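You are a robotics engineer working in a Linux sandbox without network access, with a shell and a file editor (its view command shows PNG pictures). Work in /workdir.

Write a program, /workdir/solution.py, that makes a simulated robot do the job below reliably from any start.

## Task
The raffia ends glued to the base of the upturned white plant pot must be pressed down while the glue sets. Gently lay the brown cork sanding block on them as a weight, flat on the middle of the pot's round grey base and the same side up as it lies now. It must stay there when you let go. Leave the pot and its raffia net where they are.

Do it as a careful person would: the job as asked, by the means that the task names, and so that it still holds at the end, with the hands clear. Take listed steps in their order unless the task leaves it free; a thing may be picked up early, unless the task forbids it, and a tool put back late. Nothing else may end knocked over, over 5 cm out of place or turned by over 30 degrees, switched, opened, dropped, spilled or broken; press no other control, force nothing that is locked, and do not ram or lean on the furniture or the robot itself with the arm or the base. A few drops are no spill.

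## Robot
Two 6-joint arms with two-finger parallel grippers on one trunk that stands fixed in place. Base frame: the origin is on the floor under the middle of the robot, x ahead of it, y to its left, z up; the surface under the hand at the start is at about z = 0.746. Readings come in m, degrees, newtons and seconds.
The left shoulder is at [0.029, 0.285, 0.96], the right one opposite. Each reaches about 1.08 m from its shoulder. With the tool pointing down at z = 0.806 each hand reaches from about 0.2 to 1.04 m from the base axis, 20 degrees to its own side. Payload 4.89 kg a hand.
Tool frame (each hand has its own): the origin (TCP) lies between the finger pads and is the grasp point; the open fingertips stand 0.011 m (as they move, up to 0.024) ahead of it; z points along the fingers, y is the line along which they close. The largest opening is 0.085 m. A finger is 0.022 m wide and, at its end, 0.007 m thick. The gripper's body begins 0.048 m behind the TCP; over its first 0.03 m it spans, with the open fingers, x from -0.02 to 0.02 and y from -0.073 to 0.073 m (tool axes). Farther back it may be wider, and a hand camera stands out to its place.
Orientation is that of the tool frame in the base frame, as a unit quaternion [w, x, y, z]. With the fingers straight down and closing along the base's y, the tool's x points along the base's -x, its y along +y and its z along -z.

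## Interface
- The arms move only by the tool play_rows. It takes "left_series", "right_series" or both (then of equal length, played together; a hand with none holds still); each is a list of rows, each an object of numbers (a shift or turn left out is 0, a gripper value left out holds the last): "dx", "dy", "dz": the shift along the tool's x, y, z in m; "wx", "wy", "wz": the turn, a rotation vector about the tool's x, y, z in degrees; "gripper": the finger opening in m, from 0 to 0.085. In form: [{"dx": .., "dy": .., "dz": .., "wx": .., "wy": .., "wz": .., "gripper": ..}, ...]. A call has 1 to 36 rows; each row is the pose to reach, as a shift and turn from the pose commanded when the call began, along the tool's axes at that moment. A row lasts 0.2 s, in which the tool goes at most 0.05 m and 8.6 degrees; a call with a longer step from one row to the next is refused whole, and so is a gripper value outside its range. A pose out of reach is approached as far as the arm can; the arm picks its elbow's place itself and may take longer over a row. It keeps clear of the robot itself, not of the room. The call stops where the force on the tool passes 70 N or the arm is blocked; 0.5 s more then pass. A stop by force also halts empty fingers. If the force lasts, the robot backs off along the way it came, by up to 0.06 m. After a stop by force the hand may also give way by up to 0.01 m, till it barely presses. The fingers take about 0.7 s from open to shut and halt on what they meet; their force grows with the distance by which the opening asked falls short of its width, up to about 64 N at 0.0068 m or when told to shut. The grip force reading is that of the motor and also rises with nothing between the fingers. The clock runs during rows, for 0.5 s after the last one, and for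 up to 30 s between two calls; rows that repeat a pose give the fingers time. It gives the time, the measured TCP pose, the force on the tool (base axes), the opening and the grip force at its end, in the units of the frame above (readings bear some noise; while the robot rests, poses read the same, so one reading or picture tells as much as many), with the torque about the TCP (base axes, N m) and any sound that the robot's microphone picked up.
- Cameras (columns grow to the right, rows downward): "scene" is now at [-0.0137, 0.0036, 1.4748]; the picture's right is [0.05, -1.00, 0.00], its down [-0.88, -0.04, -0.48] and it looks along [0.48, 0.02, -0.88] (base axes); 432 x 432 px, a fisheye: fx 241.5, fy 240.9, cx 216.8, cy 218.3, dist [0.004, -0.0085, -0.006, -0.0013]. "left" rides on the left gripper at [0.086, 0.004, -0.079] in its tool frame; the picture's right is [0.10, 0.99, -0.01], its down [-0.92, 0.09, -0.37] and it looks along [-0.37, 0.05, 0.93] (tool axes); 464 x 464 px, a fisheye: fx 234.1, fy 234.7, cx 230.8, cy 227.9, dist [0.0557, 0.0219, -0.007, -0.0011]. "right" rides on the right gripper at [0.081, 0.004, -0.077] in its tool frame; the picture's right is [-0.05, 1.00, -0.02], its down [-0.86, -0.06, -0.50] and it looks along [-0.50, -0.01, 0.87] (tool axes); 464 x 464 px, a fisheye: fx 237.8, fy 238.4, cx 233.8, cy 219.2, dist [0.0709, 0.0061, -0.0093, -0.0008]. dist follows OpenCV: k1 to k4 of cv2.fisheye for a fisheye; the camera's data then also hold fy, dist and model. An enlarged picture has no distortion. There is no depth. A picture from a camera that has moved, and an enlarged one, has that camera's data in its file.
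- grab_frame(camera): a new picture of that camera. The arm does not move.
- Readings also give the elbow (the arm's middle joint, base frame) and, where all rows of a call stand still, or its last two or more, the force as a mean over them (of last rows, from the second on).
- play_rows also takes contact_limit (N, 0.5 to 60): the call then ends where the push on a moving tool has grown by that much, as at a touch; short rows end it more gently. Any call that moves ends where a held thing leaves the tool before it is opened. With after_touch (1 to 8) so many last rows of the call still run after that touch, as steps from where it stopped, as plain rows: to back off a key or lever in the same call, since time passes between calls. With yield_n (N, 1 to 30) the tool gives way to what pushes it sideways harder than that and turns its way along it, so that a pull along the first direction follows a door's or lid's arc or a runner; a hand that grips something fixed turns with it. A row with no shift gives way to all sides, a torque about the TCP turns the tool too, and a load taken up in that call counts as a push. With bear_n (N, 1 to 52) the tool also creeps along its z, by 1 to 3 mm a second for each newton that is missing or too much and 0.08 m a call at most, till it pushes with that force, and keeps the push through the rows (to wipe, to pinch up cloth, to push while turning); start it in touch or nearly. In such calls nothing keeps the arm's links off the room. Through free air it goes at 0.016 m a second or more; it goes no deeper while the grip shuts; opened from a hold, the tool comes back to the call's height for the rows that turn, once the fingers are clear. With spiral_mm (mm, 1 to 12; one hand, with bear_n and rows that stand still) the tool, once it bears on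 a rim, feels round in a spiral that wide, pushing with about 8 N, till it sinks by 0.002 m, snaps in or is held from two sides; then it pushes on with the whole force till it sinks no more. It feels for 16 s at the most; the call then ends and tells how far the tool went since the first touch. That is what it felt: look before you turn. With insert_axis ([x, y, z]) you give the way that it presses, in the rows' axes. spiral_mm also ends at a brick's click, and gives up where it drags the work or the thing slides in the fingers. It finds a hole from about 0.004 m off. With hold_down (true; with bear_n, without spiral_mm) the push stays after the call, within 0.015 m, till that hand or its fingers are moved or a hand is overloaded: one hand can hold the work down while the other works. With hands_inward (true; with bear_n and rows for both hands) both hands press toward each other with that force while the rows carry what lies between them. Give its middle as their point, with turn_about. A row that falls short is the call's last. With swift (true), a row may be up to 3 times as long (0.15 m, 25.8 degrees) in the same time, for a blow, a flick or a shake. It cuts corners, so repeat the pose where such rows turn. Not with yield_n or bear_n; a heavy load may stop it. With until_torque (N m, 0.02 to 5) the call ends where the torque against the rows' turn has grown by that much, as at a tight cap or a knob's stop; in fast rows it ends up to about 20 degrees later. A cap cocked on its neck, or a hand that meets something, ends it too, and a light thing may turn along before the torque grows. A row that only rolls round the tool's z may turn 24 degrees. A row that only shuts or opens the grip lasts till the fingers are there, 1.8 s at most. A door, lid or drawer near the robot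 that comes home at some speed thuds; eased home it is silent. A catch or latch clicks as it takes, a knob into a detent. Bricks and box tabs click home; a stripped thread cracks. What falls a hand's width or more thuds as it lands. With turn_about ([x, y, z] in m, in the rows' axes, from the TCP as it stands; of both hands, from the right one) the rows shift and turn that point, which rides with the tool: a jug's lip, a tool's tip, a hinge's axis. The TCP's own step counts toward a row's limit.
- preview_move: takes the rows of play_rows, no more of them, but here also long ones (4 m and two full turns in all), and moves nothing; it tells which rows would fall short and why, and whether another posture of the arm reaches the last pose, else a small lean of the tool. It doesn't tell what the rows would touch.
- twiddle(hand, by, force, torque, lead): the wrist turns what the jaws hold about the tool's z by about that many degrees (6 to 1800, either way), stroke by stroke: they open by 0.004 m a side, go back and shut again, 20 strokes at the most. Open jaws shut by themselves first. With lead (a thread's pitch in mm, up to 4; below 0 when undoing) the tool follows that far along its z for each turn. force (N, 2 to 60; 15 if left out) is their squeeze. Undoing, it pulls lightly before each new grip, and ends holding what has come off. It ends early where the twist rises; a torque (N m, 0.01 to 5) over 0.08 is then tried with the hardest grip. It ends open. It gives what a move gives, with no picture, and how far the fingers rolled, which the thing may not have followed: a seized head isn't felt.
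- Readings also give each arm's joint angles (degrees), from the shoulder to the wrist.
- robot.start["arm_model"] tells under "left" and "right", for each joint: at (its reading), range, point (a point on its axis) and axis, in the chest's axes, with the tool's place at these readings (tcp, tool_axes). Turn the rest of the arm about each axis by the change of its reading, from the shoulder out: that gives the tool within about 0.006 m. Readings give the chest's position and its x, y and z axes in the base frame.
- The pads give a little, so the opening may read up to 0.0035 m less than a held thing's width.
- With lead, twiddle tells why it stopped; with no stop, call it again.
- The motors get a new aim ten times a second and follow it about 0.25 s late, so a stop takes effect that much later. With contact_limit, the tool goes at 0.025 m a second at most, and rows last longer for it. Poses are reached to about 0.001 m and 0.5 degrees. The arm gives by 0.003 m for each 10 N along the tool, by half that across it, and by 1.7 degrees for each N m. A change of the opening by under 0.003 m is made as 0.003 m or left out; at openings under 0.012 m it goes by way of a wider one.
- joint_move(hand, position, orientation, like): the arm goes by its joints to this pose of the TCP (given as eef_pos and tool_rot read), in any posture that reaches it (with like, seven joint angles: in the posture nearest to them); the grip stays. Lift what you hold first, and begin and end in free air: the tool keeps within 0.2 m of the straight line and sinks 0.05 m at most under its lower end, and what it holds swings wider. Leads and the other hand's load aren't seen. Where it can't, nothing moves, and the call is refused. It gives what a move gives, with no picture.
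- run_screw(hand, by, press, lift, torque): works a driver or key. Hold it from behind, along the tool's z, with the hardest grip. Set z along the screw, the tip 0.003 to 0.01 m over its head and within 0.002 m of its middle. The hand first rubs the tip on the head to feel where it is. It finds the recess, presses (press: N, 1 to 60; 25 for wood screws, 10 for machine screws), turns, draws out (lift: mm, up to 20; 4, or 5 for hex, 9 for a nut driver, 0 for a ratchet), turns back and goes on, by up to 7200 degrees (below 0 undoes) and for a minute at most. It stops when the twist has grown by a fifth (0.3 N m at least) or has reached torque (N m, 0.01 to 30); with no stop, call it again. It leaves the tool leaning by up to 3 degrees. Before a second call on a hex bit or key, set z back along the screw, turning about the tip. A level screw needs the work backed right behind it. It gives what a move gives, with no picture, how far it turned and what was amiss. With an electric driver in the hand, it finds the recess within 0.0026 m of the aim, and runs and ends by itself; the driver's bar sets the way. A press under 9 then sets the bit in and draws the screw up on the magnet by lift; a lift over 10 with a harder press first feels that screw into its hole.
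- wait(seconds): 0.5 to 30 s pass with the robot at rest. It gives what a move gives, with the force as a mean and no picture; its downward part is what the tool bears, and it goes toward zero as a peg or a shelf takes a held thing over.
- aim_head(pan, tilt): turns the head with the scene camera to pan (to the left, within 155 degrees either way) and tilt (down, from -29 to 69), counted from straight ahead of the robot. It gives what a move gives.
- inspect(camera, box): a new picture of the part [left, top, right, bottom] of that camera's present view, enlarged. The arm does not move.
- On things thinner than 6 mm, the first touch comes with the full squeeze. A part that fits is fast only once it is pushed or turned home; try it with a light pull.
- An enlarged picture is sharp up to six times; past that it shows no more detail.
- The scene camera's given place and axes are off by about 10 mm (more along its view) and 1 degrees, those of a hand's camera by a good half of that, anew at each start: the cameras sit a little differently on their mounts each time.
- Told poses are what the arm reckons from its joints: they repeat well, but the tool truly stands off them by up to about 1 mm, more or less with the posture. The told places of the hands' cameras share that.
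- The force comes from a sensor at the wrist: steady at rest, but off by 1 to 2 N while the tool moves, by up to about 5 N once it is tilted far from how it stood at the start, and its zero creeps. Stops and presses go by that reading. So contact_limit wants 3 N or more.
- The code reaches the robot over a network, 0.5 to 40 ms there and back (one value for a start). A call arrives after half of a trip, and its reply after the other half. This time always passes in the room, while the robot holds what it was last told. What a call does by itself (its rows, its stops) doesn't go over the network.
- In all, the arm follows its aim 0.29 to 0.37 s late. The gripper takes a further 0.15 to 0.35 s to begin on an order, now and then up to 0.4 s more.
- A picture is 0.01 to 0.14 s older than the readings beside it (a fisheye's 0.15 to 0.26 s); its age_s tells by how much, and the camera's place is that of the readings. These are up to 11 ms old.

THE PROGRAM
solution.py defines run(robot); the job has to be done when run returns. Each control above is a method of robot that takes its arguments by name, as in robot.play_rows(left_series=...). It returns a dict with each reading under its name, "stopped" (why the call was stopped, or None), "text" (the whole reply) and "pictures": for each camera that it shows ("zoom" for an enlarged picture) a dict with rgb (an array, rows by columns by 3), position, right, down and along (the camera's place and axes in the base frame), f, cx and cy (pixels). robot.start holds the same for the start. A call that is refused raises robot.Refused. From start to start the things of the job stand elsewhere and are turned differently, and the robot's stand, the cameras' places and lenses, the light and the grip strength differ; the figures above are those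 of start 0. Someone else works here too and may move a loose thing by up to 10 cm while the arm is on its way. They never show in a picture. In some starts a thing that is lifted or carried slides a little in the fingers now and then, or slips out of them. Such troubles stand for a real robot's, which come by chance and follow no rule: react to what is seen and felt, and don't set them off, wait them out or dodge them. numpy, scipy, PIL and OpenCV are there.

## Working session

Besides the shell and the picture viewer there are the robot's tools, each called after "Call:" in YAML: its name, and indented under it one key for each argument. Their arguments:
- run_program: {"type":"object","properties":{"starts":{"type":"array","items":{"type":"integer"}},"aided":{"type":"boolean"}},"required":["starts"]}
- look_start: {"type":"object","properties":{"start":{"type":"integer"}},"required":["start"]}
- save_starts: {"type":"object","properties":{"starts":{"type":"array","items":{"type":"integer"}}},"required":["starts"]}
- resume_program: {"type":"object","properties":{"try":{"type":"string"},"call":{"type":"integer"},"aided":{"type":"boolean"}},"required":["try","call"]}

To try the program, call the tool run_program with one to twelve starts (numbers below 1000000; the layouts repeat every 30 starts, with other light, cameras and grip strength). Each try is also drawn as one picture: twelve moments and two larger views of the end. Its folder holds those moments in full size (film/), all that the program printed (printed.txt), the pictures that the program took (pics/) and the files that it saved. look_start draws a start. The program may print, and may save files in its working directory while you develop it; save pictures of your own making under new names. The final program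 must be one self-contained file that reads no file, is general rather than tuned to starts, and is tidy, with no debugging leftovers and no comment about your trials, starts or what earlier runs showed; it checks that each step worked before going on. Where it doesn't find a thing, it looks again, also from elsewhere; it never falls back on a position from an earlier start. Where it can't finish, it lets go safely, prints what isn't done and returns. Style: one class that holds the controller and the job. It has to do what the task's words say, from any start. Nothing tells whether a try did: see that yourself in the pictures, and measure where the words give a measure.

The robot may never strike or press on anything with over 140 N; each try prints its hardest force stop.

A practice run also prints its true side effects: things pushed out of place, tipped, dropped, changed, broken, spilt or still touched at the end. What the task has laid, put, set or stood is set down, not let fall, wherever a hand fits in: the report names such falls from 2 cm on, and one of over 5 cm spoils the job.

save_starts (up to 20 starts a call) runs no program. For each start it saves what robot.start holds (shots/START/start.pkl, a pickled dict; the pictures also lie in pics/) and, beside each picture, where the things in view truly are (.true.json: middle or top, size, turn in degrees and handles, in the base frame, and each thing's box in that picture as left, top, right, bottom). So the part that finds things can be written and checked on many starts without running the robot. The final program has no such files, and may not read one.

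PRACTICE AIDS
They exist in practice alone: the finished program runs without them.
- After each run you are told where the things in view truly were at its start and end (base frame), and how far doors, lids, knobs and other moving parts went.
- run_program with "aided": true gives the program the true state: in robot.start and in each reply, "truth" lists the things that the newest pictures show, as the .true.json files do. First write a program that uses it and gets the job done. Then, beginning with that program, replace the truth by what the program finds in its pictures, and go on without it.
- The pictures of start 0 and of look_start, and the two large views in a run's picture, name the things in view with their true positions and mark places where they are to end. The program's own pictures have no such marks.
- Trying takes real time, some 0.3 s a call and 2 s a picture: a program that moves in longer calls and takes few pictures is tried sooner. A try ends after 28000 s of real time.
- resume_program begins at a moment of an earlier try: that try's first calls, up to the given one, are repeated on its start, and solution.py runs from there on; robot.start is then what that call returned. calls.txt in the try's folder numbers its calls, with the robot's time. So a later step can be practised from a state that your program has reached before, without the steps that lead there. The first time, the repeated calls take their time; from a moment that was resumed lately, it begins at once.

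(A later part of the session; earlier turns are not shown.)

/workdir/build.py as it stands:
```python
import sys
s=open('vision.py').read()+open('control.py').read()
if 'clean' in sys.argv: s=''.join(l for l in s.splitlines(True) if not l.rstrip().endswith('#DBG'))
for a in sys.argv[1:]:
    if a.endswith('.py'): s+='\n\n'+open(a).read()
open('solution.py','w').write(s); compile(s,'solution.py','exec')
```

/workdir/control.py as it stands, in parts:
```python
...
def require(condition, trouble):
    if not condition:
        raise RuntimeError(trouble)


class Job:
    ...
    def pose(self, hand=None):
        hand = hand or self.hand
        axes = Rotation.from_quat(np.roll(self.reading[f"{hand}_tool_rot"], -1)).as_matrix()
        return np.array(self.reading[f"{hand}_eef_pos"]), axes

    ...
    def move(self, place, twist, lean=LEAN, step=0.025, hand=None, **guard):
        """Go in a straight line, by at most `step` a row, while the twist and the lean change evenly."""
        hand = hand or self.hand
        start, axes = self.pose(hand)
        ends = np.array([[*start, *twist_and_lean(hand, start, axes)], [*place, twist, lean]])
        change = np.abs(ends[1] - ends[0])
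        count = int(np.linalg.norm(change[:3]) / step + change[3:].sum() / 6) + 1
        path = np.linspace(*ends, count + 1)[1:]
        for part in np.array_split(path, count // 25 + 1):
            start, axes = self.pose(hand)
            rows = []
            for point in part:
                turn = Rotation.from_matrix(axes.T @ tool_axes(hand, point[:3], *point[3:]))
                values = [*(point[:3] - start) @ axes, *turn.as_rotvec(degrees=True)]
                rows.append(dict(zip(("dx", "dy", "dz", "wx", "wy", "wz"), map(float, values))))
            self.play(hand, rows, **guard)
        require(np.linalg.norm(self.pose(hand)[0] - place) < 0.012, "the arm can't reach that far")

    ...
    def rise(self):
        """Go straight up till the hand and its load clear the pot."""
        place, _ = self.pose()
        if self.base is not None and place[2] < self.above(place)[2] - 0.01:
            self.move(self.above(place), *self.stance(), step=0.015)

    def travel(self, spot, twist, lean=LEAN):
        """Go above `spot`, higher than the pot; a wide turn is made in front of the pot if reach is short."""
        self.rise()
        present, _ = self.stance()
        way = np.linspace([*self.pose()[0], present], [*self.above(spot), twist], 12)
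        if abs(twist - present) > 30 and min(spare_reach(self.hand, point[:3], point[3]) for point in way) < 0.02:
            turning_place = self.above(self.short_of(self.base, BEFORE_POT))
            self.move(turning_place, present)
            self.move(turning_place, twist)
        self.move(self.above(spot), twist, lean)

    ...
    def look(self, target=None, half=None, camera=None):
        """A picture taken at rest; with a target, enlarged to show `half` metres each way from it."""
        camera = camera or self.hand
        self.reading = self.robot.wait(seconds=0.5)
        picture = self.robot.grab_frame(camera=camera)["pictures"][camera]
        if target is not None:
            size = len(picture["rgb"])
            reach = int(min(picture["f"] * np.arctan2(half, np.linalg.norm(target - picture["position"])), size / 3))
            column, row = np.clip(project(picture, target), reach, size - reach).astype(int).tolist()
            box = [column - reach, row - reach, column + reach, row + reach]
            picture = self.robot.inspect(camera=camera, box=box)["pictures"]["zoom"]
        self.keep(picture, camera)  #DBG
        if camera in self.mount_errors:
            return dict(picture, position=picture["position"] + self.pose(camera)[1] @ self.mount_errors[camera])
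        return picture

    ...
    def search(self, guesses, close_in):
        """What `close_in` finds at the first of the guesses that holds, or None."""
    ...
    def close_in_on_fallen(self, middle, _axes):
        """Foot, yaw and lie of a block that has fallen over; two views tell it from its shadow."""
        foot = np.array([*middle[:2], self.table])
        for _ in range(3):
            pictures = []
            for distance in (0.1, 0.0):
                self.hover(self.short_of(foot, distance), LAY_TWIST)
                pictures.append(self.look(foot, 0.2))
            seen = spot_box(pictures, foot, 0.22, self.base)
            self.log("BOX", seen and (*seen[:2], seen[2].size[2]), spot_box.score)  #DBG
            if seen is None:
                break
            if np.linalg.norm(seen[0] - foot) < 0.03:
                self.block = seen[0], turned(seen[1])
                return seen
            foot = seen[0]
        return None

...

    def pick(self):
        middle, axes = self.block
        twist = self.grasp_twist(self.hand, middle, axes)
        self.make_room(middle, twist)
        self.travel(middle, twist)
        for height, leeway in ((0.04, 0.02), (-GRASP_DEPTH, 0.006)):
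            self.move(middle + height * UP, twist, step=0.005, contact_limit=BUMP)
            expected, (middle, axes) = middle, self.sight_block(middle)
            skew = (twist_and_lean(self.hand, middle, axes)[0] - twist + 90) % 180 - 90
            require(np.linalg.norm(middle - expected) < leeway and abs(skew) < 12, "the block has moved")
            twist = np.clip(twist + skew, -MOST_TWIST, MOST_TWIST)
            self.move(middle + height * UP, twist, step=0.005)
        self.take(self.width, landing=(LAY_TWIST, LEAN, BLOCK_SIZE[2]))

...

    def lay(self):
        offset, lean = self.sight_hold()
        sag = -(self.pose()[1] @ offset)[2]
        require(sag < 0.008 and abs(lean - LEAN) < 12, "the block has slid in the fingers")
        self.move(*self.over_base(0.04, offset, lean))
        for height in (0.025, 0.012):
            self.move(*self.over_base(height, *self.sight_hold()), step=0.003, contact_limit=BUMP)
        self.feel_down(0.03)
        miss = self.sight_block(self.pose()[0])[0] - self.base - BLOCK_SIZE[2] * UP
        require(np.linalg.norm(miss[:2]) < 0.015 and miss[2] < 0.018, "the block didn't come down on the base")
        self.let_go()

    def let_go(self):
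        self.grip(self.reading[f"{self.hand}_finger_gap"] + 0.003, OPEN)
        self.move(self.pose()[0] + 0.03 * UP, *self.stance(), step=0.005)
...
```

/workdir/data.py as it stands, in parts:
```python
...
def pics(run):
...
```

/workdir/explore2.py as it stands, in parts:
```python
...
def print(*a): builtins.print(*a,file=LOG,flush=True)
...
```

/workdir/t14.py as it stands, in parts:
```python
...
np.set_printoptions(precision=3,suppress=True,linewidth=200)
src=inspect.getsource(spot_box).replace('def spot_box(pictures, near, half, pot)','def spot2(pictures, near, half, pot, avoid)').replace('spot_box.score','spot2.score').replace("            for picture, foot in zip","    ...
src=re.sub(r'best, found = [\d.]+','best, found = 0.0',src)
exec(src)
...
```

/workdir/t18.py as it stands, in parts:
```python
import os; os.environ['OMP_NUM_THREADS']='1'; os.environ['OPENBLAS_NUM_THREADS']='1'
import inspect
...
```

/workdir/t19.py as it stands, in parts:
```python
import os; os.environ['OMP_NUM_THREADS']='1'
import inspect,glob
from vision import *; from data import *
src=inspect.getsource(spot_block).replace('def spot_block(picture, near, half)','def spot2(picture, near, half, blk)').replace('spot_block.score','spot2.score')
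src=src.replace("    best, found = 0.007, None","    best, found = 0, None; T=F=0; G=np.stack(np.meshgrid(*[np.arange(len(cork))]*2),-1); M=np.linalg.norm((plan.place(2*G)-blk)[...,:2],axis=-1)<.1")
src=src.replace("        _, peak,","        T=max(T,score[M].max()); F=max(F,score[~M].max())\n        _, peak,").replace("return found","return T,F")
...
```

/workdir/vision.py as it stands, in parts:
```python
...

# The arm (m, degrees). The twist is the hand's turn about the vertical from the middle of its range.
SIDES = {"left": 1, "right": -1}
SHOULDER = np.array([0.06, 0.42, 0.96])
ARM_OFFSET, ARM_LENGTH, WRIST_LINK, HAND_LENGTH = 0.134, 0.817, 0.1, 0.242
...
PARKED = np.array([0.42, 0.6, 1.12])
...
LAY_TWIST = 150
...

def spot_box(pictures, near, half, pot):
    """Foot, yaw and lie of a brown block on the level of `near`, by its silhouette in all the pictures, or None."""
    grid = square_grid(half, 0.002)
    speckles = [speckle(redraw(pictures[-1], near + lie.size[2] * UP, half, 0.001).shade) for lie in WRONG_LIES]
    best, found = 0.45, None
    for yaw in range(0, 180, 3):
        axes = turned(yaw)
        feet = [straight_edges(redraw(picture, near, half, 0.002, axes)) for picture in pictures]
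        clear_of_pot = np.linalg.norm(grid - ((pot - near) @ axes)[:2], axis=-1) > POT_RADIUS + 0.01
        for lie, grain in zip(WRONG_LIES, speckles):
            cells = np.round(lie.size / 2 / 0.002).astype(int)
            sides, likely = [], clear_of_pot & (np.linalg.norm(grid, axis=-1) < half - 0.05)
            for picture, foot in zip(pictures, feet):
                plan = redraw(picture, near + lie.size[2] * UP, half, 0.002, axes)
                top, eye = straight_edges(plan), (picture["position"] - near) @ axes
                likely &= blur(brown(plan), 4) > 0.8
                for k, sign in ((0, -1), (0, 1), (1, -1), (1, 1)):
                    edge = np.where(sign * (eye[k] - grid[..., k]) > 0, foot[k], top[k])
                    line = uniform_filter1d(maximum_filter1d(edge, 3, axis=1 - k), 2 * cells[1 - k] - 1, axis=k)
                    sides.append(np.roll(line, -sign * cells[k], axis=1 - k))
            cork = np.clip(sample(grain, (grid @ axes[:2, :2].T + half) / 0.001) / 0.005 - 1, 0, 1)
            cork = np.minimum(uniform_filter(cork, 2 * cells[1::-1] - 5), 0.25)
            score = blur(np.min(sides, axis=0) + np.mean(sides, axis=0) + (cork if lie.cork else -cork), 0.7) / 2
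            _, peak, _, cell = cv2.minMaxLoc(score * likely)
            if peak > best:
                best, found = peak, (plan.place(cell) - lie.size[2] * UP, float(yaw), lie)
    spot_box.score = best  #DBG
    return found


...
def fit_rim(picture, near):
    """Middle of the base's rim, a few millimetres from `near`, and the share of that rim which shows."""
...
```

```bash
cd /workdir && python - <<'E'
def rep(a,b):
    global s
    assert s.count(a)==1,a
    s=s.replace(a,b)
s=open('control.py').read()
rep('''"the block didn't come down on the base")
''','''"the block didn't come down on the base")
        rim, share = fit_rim(self.look(), self.base)
        self.base_sure = share > 0.38 and np.linalg.norm(rim - self.base) < 0.006
        require(self.base_sure, "the pot isn't under the block")
''')
rep('''    def pick(self):
''','''    def pick(self):
        """Go down round the block in two stages, sighting it at each, and take it across its width."""
''')
rep('''    def lay(self):
''','''    def lay(self):
        """Lower the block level onto the base, allowing for how it sits in the fingers; let go once it rests."""
''')
open('control.py','w').write(s)
s=open('vision.py').read()
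rep("# The arm (m, degrees). The twist is the hand's turn about the vertical from the middle of its range.\n",
"# The arm (m, degrees). The twist is the hand's turn about the vertical from the middle of its range.\n# The bulges are balls round the camera, the knuckles and the wrist, in the tool frame.\n")
open('vision.py','w').write(s)
E
python build.py clean; wc -l solution.py; awk 'length>120{print FILENAME": "FNR": "length}' solution.py; grep -nE "DBG|self\.log|self\.keep|\.score|pickle|open\(|truth" solution.py; python -m pyflakes solution.py 2>&1 | head; grep -n "#" solution.py | cut -c1-130; python - <<'E'
import ast,re
s=open('/workdir/solution.py').read(); t=ast.parse(s)
names=[n.name for n in ast.walk(t) if isinstance(n,ast.FunctionDef)]+re.findall(r'^([A-Z_]+) =',s,re.M)+[a.asname or a.name for n in t.body if isinstance(n,(ast.Import,ast.ImportFrom)) for a in n.names]
print('unused:',[n for n in names if len(re.findall(r'\b'+n+r'\b',s))<2])
E
python build.py h1.py
```

```text
839 solution.py
python3.13: No module named pyflakes
13:# Rough sizes (m) that guide the search; places and heights are measured.
20:# The arm (m, degrees). The twist is the hand's turn about the vertical from the middle of its range.
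21:# The bulges are balls round the camera, the knuckles and the wrist, in the tool frame.
31:# The way of working (m, degrees, N). Leaning lengthens the reach and turns the hand's camera straight down.
43:# The ways in which a fallen block may lie wrong: upside down, on a long side, on an end. Each has its size (along
44:# the hand, across it, upward), whether cork shows on top, where it is grasped (back and down from the middle of its
45:# top), the lean for that, and the twist at which it is set down again after a quarter turn.
364:        self.base = None        # middle of the pot's base
367:        self.block = None       # middle and axes of the block's upper face, as last known
368:        self.pattern = None     # the flecks on that face
370:        self.landing = None     # twist, lean and height of the tool at which what it holds rests on the table
372:    # Moving
462:    # Looking
627:    # The job
unused: ['__init__']
```

Call:
run_program:
  starts: [61,32,31]
  aided: true

```text
start 61: the program ran to its end; ended at 826 s after 528 calls; force stops 0; side effects: none; picture: runs/023_start61/film.png
truly, at the start (base frame, m): sanding block middle [0.718, -0.102, 0.761], turned -78.0 degrees; white plant pot base top [0.95, 0.077, 0.917], turned -93.0 degrees; raffia tail middle [0.86, 0.166, 0.837]; raffia tail middle [0.873, 0.087, 0.864]; raffia tail middle [0.871, 0.125, 0.853]; raffia tail middle [0.875, 0.088, 0.861]; wooden pressing stick middle [0.741, -0.319, 0.752], turned 105.0 degrees; raffia tail middle [0.887, 0.069, 0.868]; raffia tail middle [0.902, 0.154, 0.866]; raffia tail middle [0.888, 0.173, 0.846]
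truly, at the end (base frame, m): sanding block middle [0.95, 0.078, 0.936], turned 137.0 degrees; white plant pot base top [0.95, 0.077, 0.917], turned -93.0 degrees
('drop', 0.12)
Setback: stopped in row 12 (left hand): the held thing left the tool; the commanded pose is now the measured one.
TRUTH []
Setback: test drop.
Setback: the block had fallen over.
Setback: the block had fallen over.
Setback: stopped in row 10 (left hand): the held thing left the tool; the commanded pose is now the measured one.
Done: the block lies 0 mm off the middle, tilted by 1 degrees.

start 32: the program ran to its end; ended at 1470 s after 854 calls; force stops 0; side effects: none; picture: runs/023_start32/film.png
truly, at the start (base frame, m): sanding block middle [0.597, 0.141, 0.771], turned 69.0 degrees; white plant pot base top [0.924, 0.057, 0.926], turned -95.0 degrees; raffia tail middle [0.861, -0.008, 0.861]; raffia tail middle [0.848, 0.069, 0.873]; raffia tail middle [0.862, 0.051, 0.878]; raffia tail middle [0.85, 0.071, 0.871]; raffia tail middle [0.881, -0.002, 0.87]; raffia tail middle [0.884, -0.042, 0.847]; wooden pressing stick middle [0.695, -0.326, 0.761], turned 113.0 degrees; raffia tail middle [0.901, 0.039, 0.886]; raffia tail middle [0.847, 0.108, 0.862]; raffia tail middle [0.838, 0.149, 0.847]; raffia tail middle [0.941, 0.004, 0.882]
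truly, at the end (base frame, m): sanding block middle [0.924, 0.057, 0.946], turned 135.0 degrees; white plant pot base top [0.924, 0.057, 0.926], turned -95.0 degrees; art brush middle [0.682, -0.578, 0.76], turned 97.0 degrees
('drop', 0.09)
TRUTH []
Setback: test drop.
Setback: row 1 steps farther than a row can; nothing moved.
Setback: row 1 steps farther than a row can; nothing moved.
Setback: row 1 steps farther than a row can; nothing moved.
Setback: row 1 steps farther than a row can; nothing moved.
Setback: stopped in row 18 (left hand): the held thing left the tool; the commanded pose is now the measured one.
Setback: the block had fallen over.
Setback: stopped in row 6 (left hand): the held thing left the tool; the commanded pose is now the measured one.
Done: the block lies 0 mm off the middle, tilted by 1 degrees.

start 31: the program ran to its end; ended at 637 s after 418 calls; force stops 0; side effects: none; picture: runs/023_start31/film.png
truly, at the start (base frame, m): sanding block middle [0.718, -0.102, 0.761], turned -78.0 degrees; white plant pot base top [0.95, 0.077, 0.917], turned -93.0 degrees
truly, at the end (base frame, m): sanding block middle [0.949, 0.078, 0.936], turned -43.0 degrees; white plant pot base top [0.95, 0.077, 0.917], turned -93.0 degrees
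('drop', 0.12)
TRUTH []
Setback: test drop.
Setback: the block had fallen over.
Setback: the block had fallen over.
Done: the block lies 2 mm off the middle, tilted by 1 degrees.
```

```bash
cd /workdir && grep -B4 "steps farther" runs/023_start32/out.txt | cut -c1-170 | head -24; grep -E "BOX|SETBACK" runs/023_start32/out.txt | cut -c1-110
```

```text
206.2 play 11 [0.9103, 0.1926, 1.0127] [0.4, 0.8, -0.3] 0.085 0.1 [7.5, 42.5, 0.0, 62.4, 134.7, 94.5, -172.9] None
207.2 HOVER None 0.007
212.1 play 19 [0.8201, 0.0947, 1.0398] [0.9, -1.0, 0.6] 0.085 0.0 [22.2, 56.0, 0.0, 25.5, 77.9, 119.8, -83.2] None
213.5 play 19 [0.8054, 0.0807, 1.0431] [1.3, -1.1, 0.4] 0.085 0.0 [23.1, 66.9, 0.0, 1.7, 59.0, 118.3, -69.4] None
213.5 SETBACK row 1 steps farther than a row can; nothing moved
--
336.4 play 11 [0.9076, 0.1918, 1.0124] [-0.6, 0.8, -0.4] 0.085 0.1 [7.5, 42.1, 0.0, 63.1, 135.0, 94.2, -173.0] None
337.5 HOVER None 0.007
342.3 play 19 [0.8191, 0.0939, 1.0393] [0.4, -1.0, -0.3] 0.085 0.0 [22.4, 55.7, 0.0, 26.1, 78.3, 120.0, -83.0] None
343.8 play 19 [0.8021, 0.0789, 1.0437] [0.6, -1.2, 0.4] 0.085 0.2 [23.4, 65.6, 0.0, 4.3, 59.8, 118.5, -69.1] None
343.8 SETBACK row 1 steps farther than a row can; nothing moved
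--
474.1 play 11 [0.9084, 0.1913, 1.0115] [-1.2, 0.7, -0.2] 0.085 0.0 [7.5, 42.4, 0.0, 62.6, 134.4, 94.4, -173.0] None
475.1 HOVER None 0.007
480.0 play 19 [0.8189, 0.0931, 1.0387] [1.0, -1.1, -0.2] 0.085 0.0 [22.3, 55.3, 0.0, 27.0, 79.1, 119.5, -83.1] None
481.5 play 19 [0.8036, 0.0794, 1.0428] [0.4, -1.3, 0.0] 0.085 0.0 [23.2, 65.6, 0.0, 4.2, 60.2, 118.0, -69.3] None
481.5 SETBACK row 1 steps farther than a row can; nothing moved
--
612.7 play 11 [0.9097, 0.1941, 1.0121] [0.1, 1.2, -0.3] 0.085 0.1 [7.2, 42.4, 0.0, 62.5, 134.3, 93.7, -172.7] None
613.7 HOVER None 0.007
618.6 play 19 [0.82, 0.0952, 1.0387] [0.9, -1.0, -0.1] 0.085 0.0 [22.2, 56.0, 0.0, 25.6, 77.9, 119.9, -82.7] None
620.3 play 19 [0.8044, 0.0812, 1.0425] [0.9, -1.4, 0.1] 0.085 0.1 [23.0, 66.7, 0.0, 2.1, 58.9, 117.9, -68.8] None
620.3 SETBACK row 1 steps farther than a row can; nothing moved
93.8 SETBACK test drop
213.5 SETBACK row 1 steps farther than a row can; nothing moved
343.8 SETBACK row 1 steps farther than a row can; nothing moved
481.5 SETBACK row 1 steps farther than a row can; nothing moved
620.3 SETBACK row 1 steps farther than a row can; nothing moved
809.5 BOX (array([0.7156, 0.1583, 0.7534]), 45.0, 0.03) 0.804638683795929
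822.1 BOX (array([0.717 , 0.1597, 0.7534]), 45.0, 0.03) 0.7716535925865173
863.4 SETBACK stopped in row 18 (left hand): the held thing left the tool; the commanded pose is now the measu
1013.8 BOX (array([0.6874, 0.1269, 0.7534]), 132.0, 0.03) 0.7415554523468018
1082.9 SETBACK the block had fallen over
1350.7 BOX (array([0.6533, 0.1354, 0.7534]), 75.0, 0.11) 0.8740825653076172
1376.2 SETBACK stopped in row 6 (left hand): the held thing left the tool; the commanded pose is now the measu
```

```bash
cd /workdir && python - <<'E'
def rep(a,b):
    global s
    assert s.count(a)==1,a
    s=s.replace(a,b)
s=open('control.py').read()
rep('''            self.rise()
            self.move((0.55, y, PARKED[2]), LAY_TWIST)
''','''            lookout = np.array([0.55, y, PARKED[2]])
            if self.base is not None:
                self.travel(lookout, LAY_TWIST)
            self.move(lookout, LAY_TWIST)
''')
rep('''        require(np.linalg.norm(self.pose(hand)[0] - place) < 0.012, "the arm can't reach that far")''','''            require(np.linalg.norm(self.pose(hand)[0] - part[-1, :3]) < 0.012, "the arm can't reach that far")''')
open('control.py','w').write(s)
E
cat > t21.py <<'E'
import os; os.environ['OMP_NUM_THREADS']='1'; os.environ['OPENBLAS_NUM_THREADS']='1'
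import inspect,glob,re
from vision import *; from data import *
from multiprocessing import Pool
cv2.setNumThreads(1)
np.set_printoptions(precision=3,suppress=True,linewidth=200)
src=inspect.getsource(spot_box).replace('def spot_box(pictures, near, half, pot)','def spot2(pictures, near, half, pot, avoid)').replace('spot_box.score','spot2.score').replace("            for picture, foot in zip","            likely &= np.linalg.norm(grid-((avoid-near)@axes)[:2],axis=-1)>0.1\n            for picture, foot in zip")
exec(re.sub(r'best, found = [\d.]+','best, found = 0.0',src))
J=[]
for run in('018_start31','018_start61','023_start31','023_start32','023_start61'):
    z=float(re.search(r'STEREO \[.*?([\d.]+) *\]',open(f'runs/{run}/out.txt').read())[1])-.03
    P=[(p,b) for fn,p,rd,b,_ in pics('runs/'+run) if 'fallen' in fn]
    J+=[(run,[P[i][0],P[i+1][0]],np.array([*P[i+1][0]['position'][:2],z]),P[i][1]) for i in range(0,len(P),2)]
def one(j):
    run,P,near,pot=j; r=spot2(P,near,.22,pot,near+9); a=spot2.score; q=spot2(P,near,.22,pot,r[0])
    return f'{run} {a:.2f} {r[2].size[2]} pot {np.linalg.norm((r[0]-pot)[:2]):.2f} false {spot2.score:.2f}'
with Pool(2) as p: print('\n'.join(p.map(one,J,1)))
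E
timeout 570 python t21.py
```

```text
018_start31 0.81 0.062 pot 0.26 false 0.38
018_start31 0.66 0.062 pot 0.26 false 0.38
018_start31 0.65 0.062 pot 0.27 false 0.35
018_start31 0.73 0.11 pot 0.26 false 0.51
018_start31 0.65 0.03 pot 0.28 false 0.38
018_start31 0.75 0.03 pot 0.28 false 0.42
018_start31 0.71 0.03 pot 0.28 false 0.43
018_start31 0.63 0.03 pot 0.28 false 0.44
018_start31 0.80 0.03 pot 0.27 false 0.38
018_start31 0.76 0.11 pot 0.28 false 0.45
018_start31 0.44 0.062 pot 0.13 false 0.43
018_start31 0.77 0.03 pot 0.38 false 0.45
018_start31 0.77 0.03 pot 0.38 false 0.45
018_start61 0.72 0.03 pot 0.15 false 0.47
018_start61 0.71 0.03 pot 0.15 false 0.45
018_start61 0.66 0.03 pot 0.19 false 0.53
018_start61 0.85 0.11 pot 0.28 false 0.48
023_start31 0.45 0.11 pot 0.13 false 0.43
023_start31 0.73 0.03 pot 0.30 false 0.42
023_start31 0.81 0.11 pot 0.28 false 0.48
023_start32 0.81 0.03 pot 0.23 false 0.51
023_start32 0.76 0.03 pot 0.23 false 0.51
023_start32 0.76 0.03 pot 0.25 false 0.54
023_start32 0.86 0.11 pot 0.28 false 0.50
023_start61 0.78 0.03 pot 0.20 false 0.49
023_start61 0.79 0.03 pot 0.20 false 0.46
023_start61 0.88 0.11 pot 0.28 false 0.52
```

```bash
cd /workdir && sed -i 's/best, found = 0.45, None/best, found = 0.58, None/' vision.py && python build.py clean && grep -cE "DBG|self\.log|self\.keep|\.score|pickle|open\(|truth" solution.py; awk 'length>120' solution.py; md5sum solution.py; tail -42 solution.py
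```

```text
0
36eaa83f5b82b3642d03350b99595e55  solution.py
            self.move(spot + 0.09 * UP, twist, lean)
            self.move(spot + (height + 0.025) * UP, twist, lean, step=0.003, contact_limit=BUMP)
            self.set_down(0.045)
        self.grip(OPEN)
        self.rise()

    def attempt(self):
        self.free_hand()
        if self.base_sure:
            self.choose_hand()
        if not self.base_sure:
            self.find_base()
        self.find_block()
        self.pick()
        self.approach()
        self.lay()
        return self.check()

    def withdraw(self):
        """End with the hands empty and clear; a block that can't be brought back is set down where it is."""
        for step in (self.free_hand, self.set_down, self.free_hand, self.park):
            try:
                step()
            except (RuntimeError, self.robot.Refused) as trouble:
                print(f"Setback while withdrawing: {trouble}.")

    def run(self):
        outcome = "Not done: the block doesn't lie on the middle of the pot's base."
        for _ in range(ATTEMPTS):
            try:
                offset, tilt = self.attempt()
            except (RuntimeError, self.robot.Refused) as trouble:
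                print(f"Setback: {trouble}.")
            else:
                outcome = f"Done: the block lies {offset * 1000:.0f} mm off the middle, tilted by {tilt:.0f} degrees."
                break
        self.withdraw()
        print(outcome)


def run(robot):
    Job(robot).run()
```

Call:
run_program:
  starts: [16,17,18,19,20,21,22]

```text
start 16: the program ran to its end; ended at 145 s after 116 calls; force stops 0; side effects: none; picture: runs/024_start16/film.png
truly, at the start (base frame, m): sanding block middle [0.473, -0.182, 0.772], turned -111.0 degrees; white plant pot base top [0.87, 0.041, 0.928], turned -94.0 degrees; raffia tail middle [0.783, 0.132, 0.848]; raffia tail middle [0.811, 0.138, 0.857]; raffia tail middle [0.824, 0.119, 0.876]; raffia tail middle [0.793, 0.091, 0.863]; raffia tail middle [0.793, 0.052, 0.874]; wooden pressing stick middle [0.665, -0.331, 0.762], turned 101.0 degrees; raffia tail middle [0.795, 0.054, 0.872]; raffia tail middle [0.82, 0.171, 0.821]; raffia tail middle [0.843, 0.15, 0.841]; raffia tail middle [0.807, 0.034, 0.879]; raffia tail middle [0.847, 0.023, 0.887]; raffia tail middle [0.899, 0.189, 0.846]; raffia tail middle [0.886, 0.162, 0.836]; raffia tail middle [0.899, 0.148, 0.839]
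truly, at the end (base frame, m): sanding block middle [0.87, 0.04, 0.947], turned -46.0 degrees; white plant pot base top [0.87, 0.041, 0.928], turned -94.0 degrees; art brush middle [0.597, -0.591, 0.762], turned 122.0 degrees
Done: the block lies 1 mm off the middle, tilted by 1 degrees.

start 17: the program ran to its end; ended at 143 s after 113 calls; force stops 0; side effects: none; picture: runs/024_start17/film.png
truly, at the start (base frame, m): sanding block middle [0.538, -0.086, 0.759], turned -89.0 degrees; white plant pot base top [0.901, 0.112, 0.915], turned -88.0 degrees; raffia tail middle [0.824, 0.114, 0.862]; raffia tail middle [0.819, 0.152, 0.851]; raffia tail middle [0.804, 0.192, 0.835]; raffia tail middle [0.826, 0.116, 0.859]; raffia tail middle [0.847, 0.184, 0.864]; raffia tail middle [0.84, 0.098, 0.866]; raffia tail middle [0.831, 0.202, 0.844]; wooden pressing stick middle [0.717, -0.317, 0.75], turned 111.0 degrees; raffia tail middle [0.88, 0.091, 0.875]
truly, at the end (base frame, m): sanding block middle [0.901, 0.112, 0.934], turned -41.0 degrees; white plant pot base top [0.901, 0.112, 0.915], turned -88.0 degrees
Done: the block lies 1 mm off the middle, tilted by 1 degrees.

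start 18: the program ran to its end; ended at 205 s after 158 calls; force stops 0; side effects: none; picture: runs/024_start18/film.png
truly, at the start (base frame, m): sanding block middle [0.655, -0.079, 0.763], turned -147.0 degrees; white plant pot base top [0.948, 0.135, 0.919], turned -89.0 degrees
truly, at the end (base frame, m): sanding block middle [0.948, 0.135, 0.938], turned -40.0 degrees; white plant pot base top [0.948, 0.135, 0.919], turned -89.0 degrees
Setback: stopped in row 6 (left hand): the held thing left the tool; the commanded pose is now the measured one.
Setback: stopped in row 14 (left hand): the held thing left the tool; the commanded pose is now the measured one.
Done: the block lies 0 mm off the middle, tilted by 1 degrees.

start 19: the program ran to its end; ended at 140 s after 108 calls; force stops 0; side effects: none; picture: runs/024_start19/film.png
truly, at the start (base frame, m): sanding block middle [0.483, 0.207, 0.775], turned 45.0 degrees; white plant pot base top [0.902, 0.188, 0.931], turned -86.0 degrees; raffia tail middle [0.802, 0.266, 0.851]; raffia tail middle [0.829, 0.276, 0.86]; raffia tail middle [0.846, 0.259, 0.88]; raffia tail middle [0.833, 0.31, 0.824]; raffia tail middle [0.818, 0.226, 0.866]; raffia tail middle [0.859, 0.293, 0.844]; raffia tail middle [0.909, 0.339, 0.849]; raffia tail middle [0.825, 0.189, 0.877]; raffia tail middle [0.827, 0.19, 0.875]; raffia tail middle [0.901, 0.31, 0.839]; raffia tail middle [0.915, 0.298, 0.843]; raffia tail middle [0.841, 0.173, 0.882]; raffia tail middle [0.882, 0.167, 0.891]; raffia tail middle [0.941, 0.312, 0.832]
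truly, at the end (base frame, m): sanding block middle [0.902, 0.189, 0.95], turned 143.0 degrees; white plant pot base top [0.902, 0.188, 0.931], turned -86.0 degrees
Done: the block lies 1 mm off the middle, tilted by 1 degrees.

start 20: the program ran to its end; ended at 144 s after 117 calls; force stops 0; side effects: none; picture: runs/024_start20/film.png
truly, at the start (base frame, m): sanding block middle [0.468, 0.058, 0.759], turned 83.0 degrees; white plant pot base top [0.882, -0.005, 0.915], turned -97.0 degrees; raffia tail middle [0.816, -0.067, 0.849]; raffia tail middle [0.819, -0.008, 0.866]; raffia tail middle [0.837, -0.062, 0.859]; raffia tail middle [0.806, 0.01, 0.862]; raffia tail middle [0.808, 0.012, 0.859]; raffia tail middle [0.838, -0.102, 0.835]; raffia tail middle [0.858, -0.022, 0.875]; raffia tail middle [0.807, 0.049, 0.851]; raffia tail middle [0.799, 0.09, 0.835]
truly, at the end (base frame, m): sanding block middle [0.882, -0.005, 0.934], turned 131.0 degrees; white plant pot base top [0.882, -0.005, 0.915], turned -97.0 degrees; art brush middle [0.606, -0.566, 0.749], turned 113.0 degrees
Done: the block lies 0 mm off the middle, tilted by 1 degrees.

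start 21: the program ran to its end; ended at 154 s after 114 calls; force stops 0; side effects: none; picture: runs/024_start21/film.png
truly, at the start (base frame, m): sanding block middle [0.719, 0.069, 0.759], turned 91.0 degrees; white plant pot base top [0.938, 0.096, 0.914], turned -90.0 degrees; wooden pressing stick middle [0.745, -0.333, 0.749], turned 61.0 degrees; raffia tail middle [0.844, 0.181, 0.835]; art brush middle [0.688, -0.535, 0.748], turned 105.0 degrees; raffia tail middle [0.871, 0.189, 0.844]; raffia tail middle [0.886, 0.171, 0.863]; spare raffia strand middle [0.813, -0.459, 0.745]; raffia tail middle [0.857, 0.14, 0.85]; raffia tail middle [0.88, 0.026, 0.849]; raffia tail middle [0.906, -0.006, 0.835]; raffia tail middle [0.878, 0.223, 0.808]
truly, at the end (base frame, m): sanding block middle [0.938, 0.097, 0.934], turned -41.0 degrees; white plant pot base top [0.938, 0.096, 0.914], turned -90.0 degrees
Done: the block lies 1 mm off the middle, tilted by 1 degrees.

start 22: the program ran to its end; ended at 184 s after 130 calls; force stops 0; side effects: none; picture: runs/024_start22/film.png
truly, at the start (base frame, m): sanding block middle [0.755, 0.107, 0.765], turned 93.0 degrees; white plant pot base top [0.93, 0.086, 0.921], turned -93.0 degrees; raffia tail middle [0.869, 0.018, 0.855]; wooden pressing stick middle [0.695, -0.323, 0.755], turned 92.0 degrees; raffia tail middle [0.867, 0.077, 0.872]; raffia tail middle [0.889, 0.025, 0.865]; raffia tail middle [0.853, 0.095, 0.868]; raffia tail middle [0.855, 0.097, 0.865]; raffia tail middle [0.894, -0.015, 0.841]; raffia tail middle [0.907, 0.067, 0.881]; raffia tail middle [0.851, 0.133, 0.857]; raffia tail middle [0.84, 0.175, 0.841]
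truly, at the end (base frame, m): sanding block middle [0.93, 0.085, 0.94], turned 138.0 degrees; white plant pot base top [0.93, 0.086, 0.921], turned -93.0 degrees; art brush middle [0.651, -0.561, 0.755], turned 117.0 degrees
Setback: the block lay too near the pot.
Done: the block lies 0 mm off the middle, tilted by 1 degrees.
```

View /workdir/runs/024_start22/film.png

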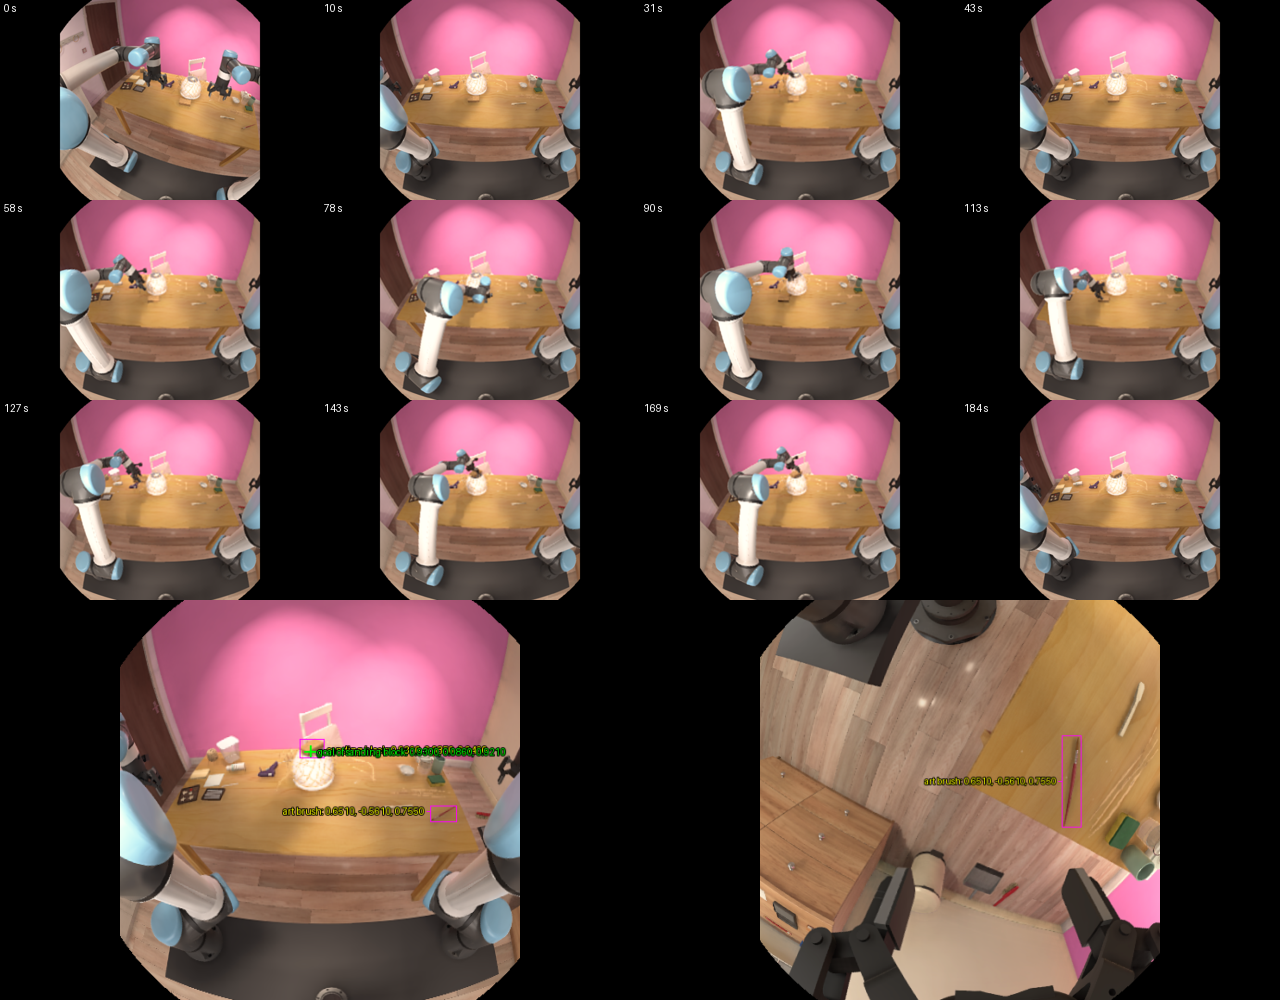

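Call:
run_program:
  starts: [23,24,25,26,27,28,29]

```text
start 23: the program ran to its end; ended at 146 s after 118 calls; force stops 0; side effects: none; picture: runs/025_start23/film.png
truly, at the start (base frame, m): sanding block middle [0.557, 0.059, 0.765], turned -40.0 degrees; white plant pot base top [0.882, -0.044, 0.921], turned -96.0 degrees; raffia tail middle [0.797, 0.051, 0.841]; raffia tail middle [0.826, 0.056, 0.85]; raffia tail middle [0.806, 0.009, 0.856]; raffia tail middle [0.839, 0.036, 0.87]; raffia tail middle [0.817, -0.107, 0.855]; wooden pressing stick middle [0.628, -0.459, 0.755], turned 57.0 degrees
truly, at the end (base frame, m): sanding block middle [0.883, -0.043, 0.94], turned -51.0 degrees; white plant pot base top [0.882, -0.044, 0.921], turned -96.0 degrees; art brush middle [0.563, -0.652, 0.755], turned 142.0 degrees; wooden pressing stick middle [0.628, -0.459, 0.755], turned 57.0 degrees
Done: the block lies 1 mm off the middle, tilted by 2 degrees.

start 24: the program ran to its end; ended at 167 s after 119 calls; force stops 0; side effects: none; picture: runs/025_start24/film.png
truly, at the start (base frame, m): sanding block middle [0.545, -0.077, 0.774], turned -34.0 degrees; white plant pot base top [0.886, 0.159, 0.93], turned -88.0 degrees; raffia tail middle [0.789, 0.24, 0.85]; raffia tail middle [0.817, 0.249, 0.859]; raffia tail middle [0.832, 0.231, 0.879]; raffia tail middle [0.804, 0.2, 0.865]; raffia tail middle [0.822, 0.283, 0.823]; raffia tail middle [0.847, 0.265, 0.843]; raffia tail middle [0.808, 0.162, 0.876]; raffia tail middle [0.81, 0.164, 0.874]; raffia tail middle [0.824, 0.146, 0.881]; raffia tail middle [0.899, 0.309, 0.848]; raffia tail middle [0.889, 0.28, 0.838]; raffia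 tail middle [0.903, 0.268, 0.842]; raffia tail middle [0.865, 0.138, 0.89]; raffia tail middle [0.93, 0.28, 0.831]
truly, at the end (base frame, m): sanding block middle [0.886, 0.159, 0.949], turned -43.0 degrees; white plant pot base top [0.886, 0.159, 0.93], turned -88.0 degrees
Done: the block lies 1 mm off the middle, tilted by 1 degrees.

start 25: the program ran to its end; ended at 140 s after 117 calls; force stops 0; side effects: none; picture: runs/025_start25/film.png
truly, at the start (base frame, m): sanding block middle [0.706, 0.222, 0.76], turned -62.0 degrees; white plant pot base top [0.926, 0.164, 0.916], turned -84.0 degrees
truly, at the end (base frame, m): sanding block middle [0.926, 0.162, 0.935], turned -38.0 degrees; white plant pot base top [0.926, 0.164, 0.916], turned -84.0 degrees
Done: the block lies 2 mm off the middle, tilted by 1 degrees.

start 26: the program ran to its end; ended at 140 s after 109 calls; force stops 0; side effects: none; picture: runs/025_start26/film.png
truly, at the start (base frame, m): sanding block middle [0.537, 0.048, 0.775], turned -52.0 degrees; white plant pot base top [0.942, -0.032, 0.931], turned -95.0 degrees; raffia tail middle [0.856, 0.061, 0.851]
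truly, at the end (base frame, m): sanding block middle [0.942, -0.032, 0.951], turned -134.0 degrees; white plant pot base top [0.942, -0.032, 0.931], turned -95.0 degrees; art brush middle [0.649, -0.647, 0.765], turned 75.0 degrees
Done: the block lies 1 mm off the middle, tilted by 2 degrees.

start 27: the program ran to its end; ended at 163 s after 115 calls; force stops 0; side effects: none; picture: runs/025_start27/film.png
truly, at the start (base frame, m): sanding block middle [0.583, -0.094, 0.762], turned -33.0 degrees; white plant pot base top [0.913, 0.178, 0.918], turned -86.0 degrees; raffia tail middle [0.813, 0.256, 0.838]; raffia tail middle [0.857, 0.249, 0.867]; raffia tail middle [0.84, 0.266, 0.847]; raffia tail middle [0.829, 0.216, 0.854]; raffia tail middle [0.835, 0.179, 0.865]; raffia tail middle [0.837, 0.18, 0.862]; raffia tail middle [0.852, 0.163, 0.869]; raffia tail middle [0.87, 0.283, 0.832]; raffia tail middle [0.844, 0.3, 0.812]; raffia tail middle [0.893, 0.157, 0.878]; raffia tail middle [0.92, 0.328, 0.837]; raffia tail middle [0.912, 0.3, 0.827]; raffia tail middle [0.926, 0.288, 0.83]; raffia tail middle [0.879, 0.113, 0.862]
truly, at the end (base frame, m): sanding block middle [0.914, 0.178, 0.937], turned -32.0 degrees; white plant pot base top [0.913, 0.178, 0.918], turned -86.0 degrees
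Done: the block lies 1 mm off the middle, tilted by 1 degrees.

start 28: the program ran to its end; ended at 156 s after 113 calls; force stops 0; side effects: none; picture: runs/025_start28/film.png
truly, at the start (base frame, m): sanding block middle [0.653, -0.006, 0.772], turned -2.0 degrees; white plant pot base top [0.854, 0.119, 0.928], turned -91.0 degrees; wooden pressing stick middle [0.654, -0.252, 0.763], turned 120.0 degrees; spare raffia strand middle [0.723, -0.434, 0.758]; art brush middle [0.648, -0.481, 0.762], turned 102.0 degrees; spare raffia strand middle [0.743, -0.454, 0.758]; raffia tail middle [0.821, 0.018, 0.848]; raffia tail middle [0.796, 0.05, 0.862]; spare raffia strand middle [0.762, -0.475, 0.758]; raffia tail middle [0.761, 0.205, 0.848]; raffia tail middle [0.774, 0.164, 0.864]; raffia tail middle [0.816, 0.057, 0.872]; raffia tail middle [0.777, 0.126, 0.875]; raffia tail middle [0.804, 0.194, 0.877]; raffia tail middle [0.779, 0.128, 0.872]; raffia tail middle [0.789, 0.213, 0.857]
truly, at the end (base frame, m): sanding block middle [0.856, 0.118, 0.947], turned -41.0 degrees; white plant pot base top [0.854, 0.119, 0.928], turned -91.0 degrees; art brush middle [0.648, -0.481, 0.762], turned 102.0 degrees
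Done: the block lies 1 mm off the middle, tilted by 1 degrees.

start 29: the program ran to its end; ended at 142 s after 114 calls; force stops 0; side effects: none; picture: runs/025_start29/film.png
truly, at the start (base frame, m): sanding block middle [0.535, 0.094, 0.763], turned 70.0 degrees; white plant pot base top [0.911, 0.085, 0.918], turned -90.0 degrees; raffia tail middle [0.817, 0.17, 0.839]; raffia tail middle [0.844, 0.178, 0.848]; raffia tail middle [0.859, 0.16, 0.867]; raffia tail middle [0.83, 0.129, 0.854]; raffia tail middle [0.833, 0.091, 0.865]; raffia tail middle [0.835, 0.093, 0.863]; raffia tail middle [0.851, 0.212, 0.812]; raffia tail middle [0.875, 0.193, 0.832]; raffia tail middle [0.849, 0.074, 0.87]; raffia tail middle [0.928, 0.235, 0.837]
truly, at the end (base frame, m): sanding block middle [0.91, 0.085, 0.937], turned 137.0 degrees; white plant pot base top [0.911, 0.085, 0.918], turned -90.0 degrees
Done: the block lies 1 mm off the middle, tilted by 1 degrees.
```

```bash
cd /workdir && python - <<'E'
import glob,cv2,numpy as np
ims=[]
for r in sorted(glob.glob('runs/02[45]_*')):
    f=sorted(glob.glob(r+'/pics/*.png'))[-1]; i=cv2.resize(cv2.imread(f),(220,220),interpolation=cv2.INTER_AREA); cv2.putText(i,r[-2:],(4,18),0,.6,(0,0,255),2); ims.append(i)
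cv2.imwrite('m.png',np.vstack([np.hstack(ims[:7]),np.hstack(ims[7:])]))
E
```

```text
(no output)
```

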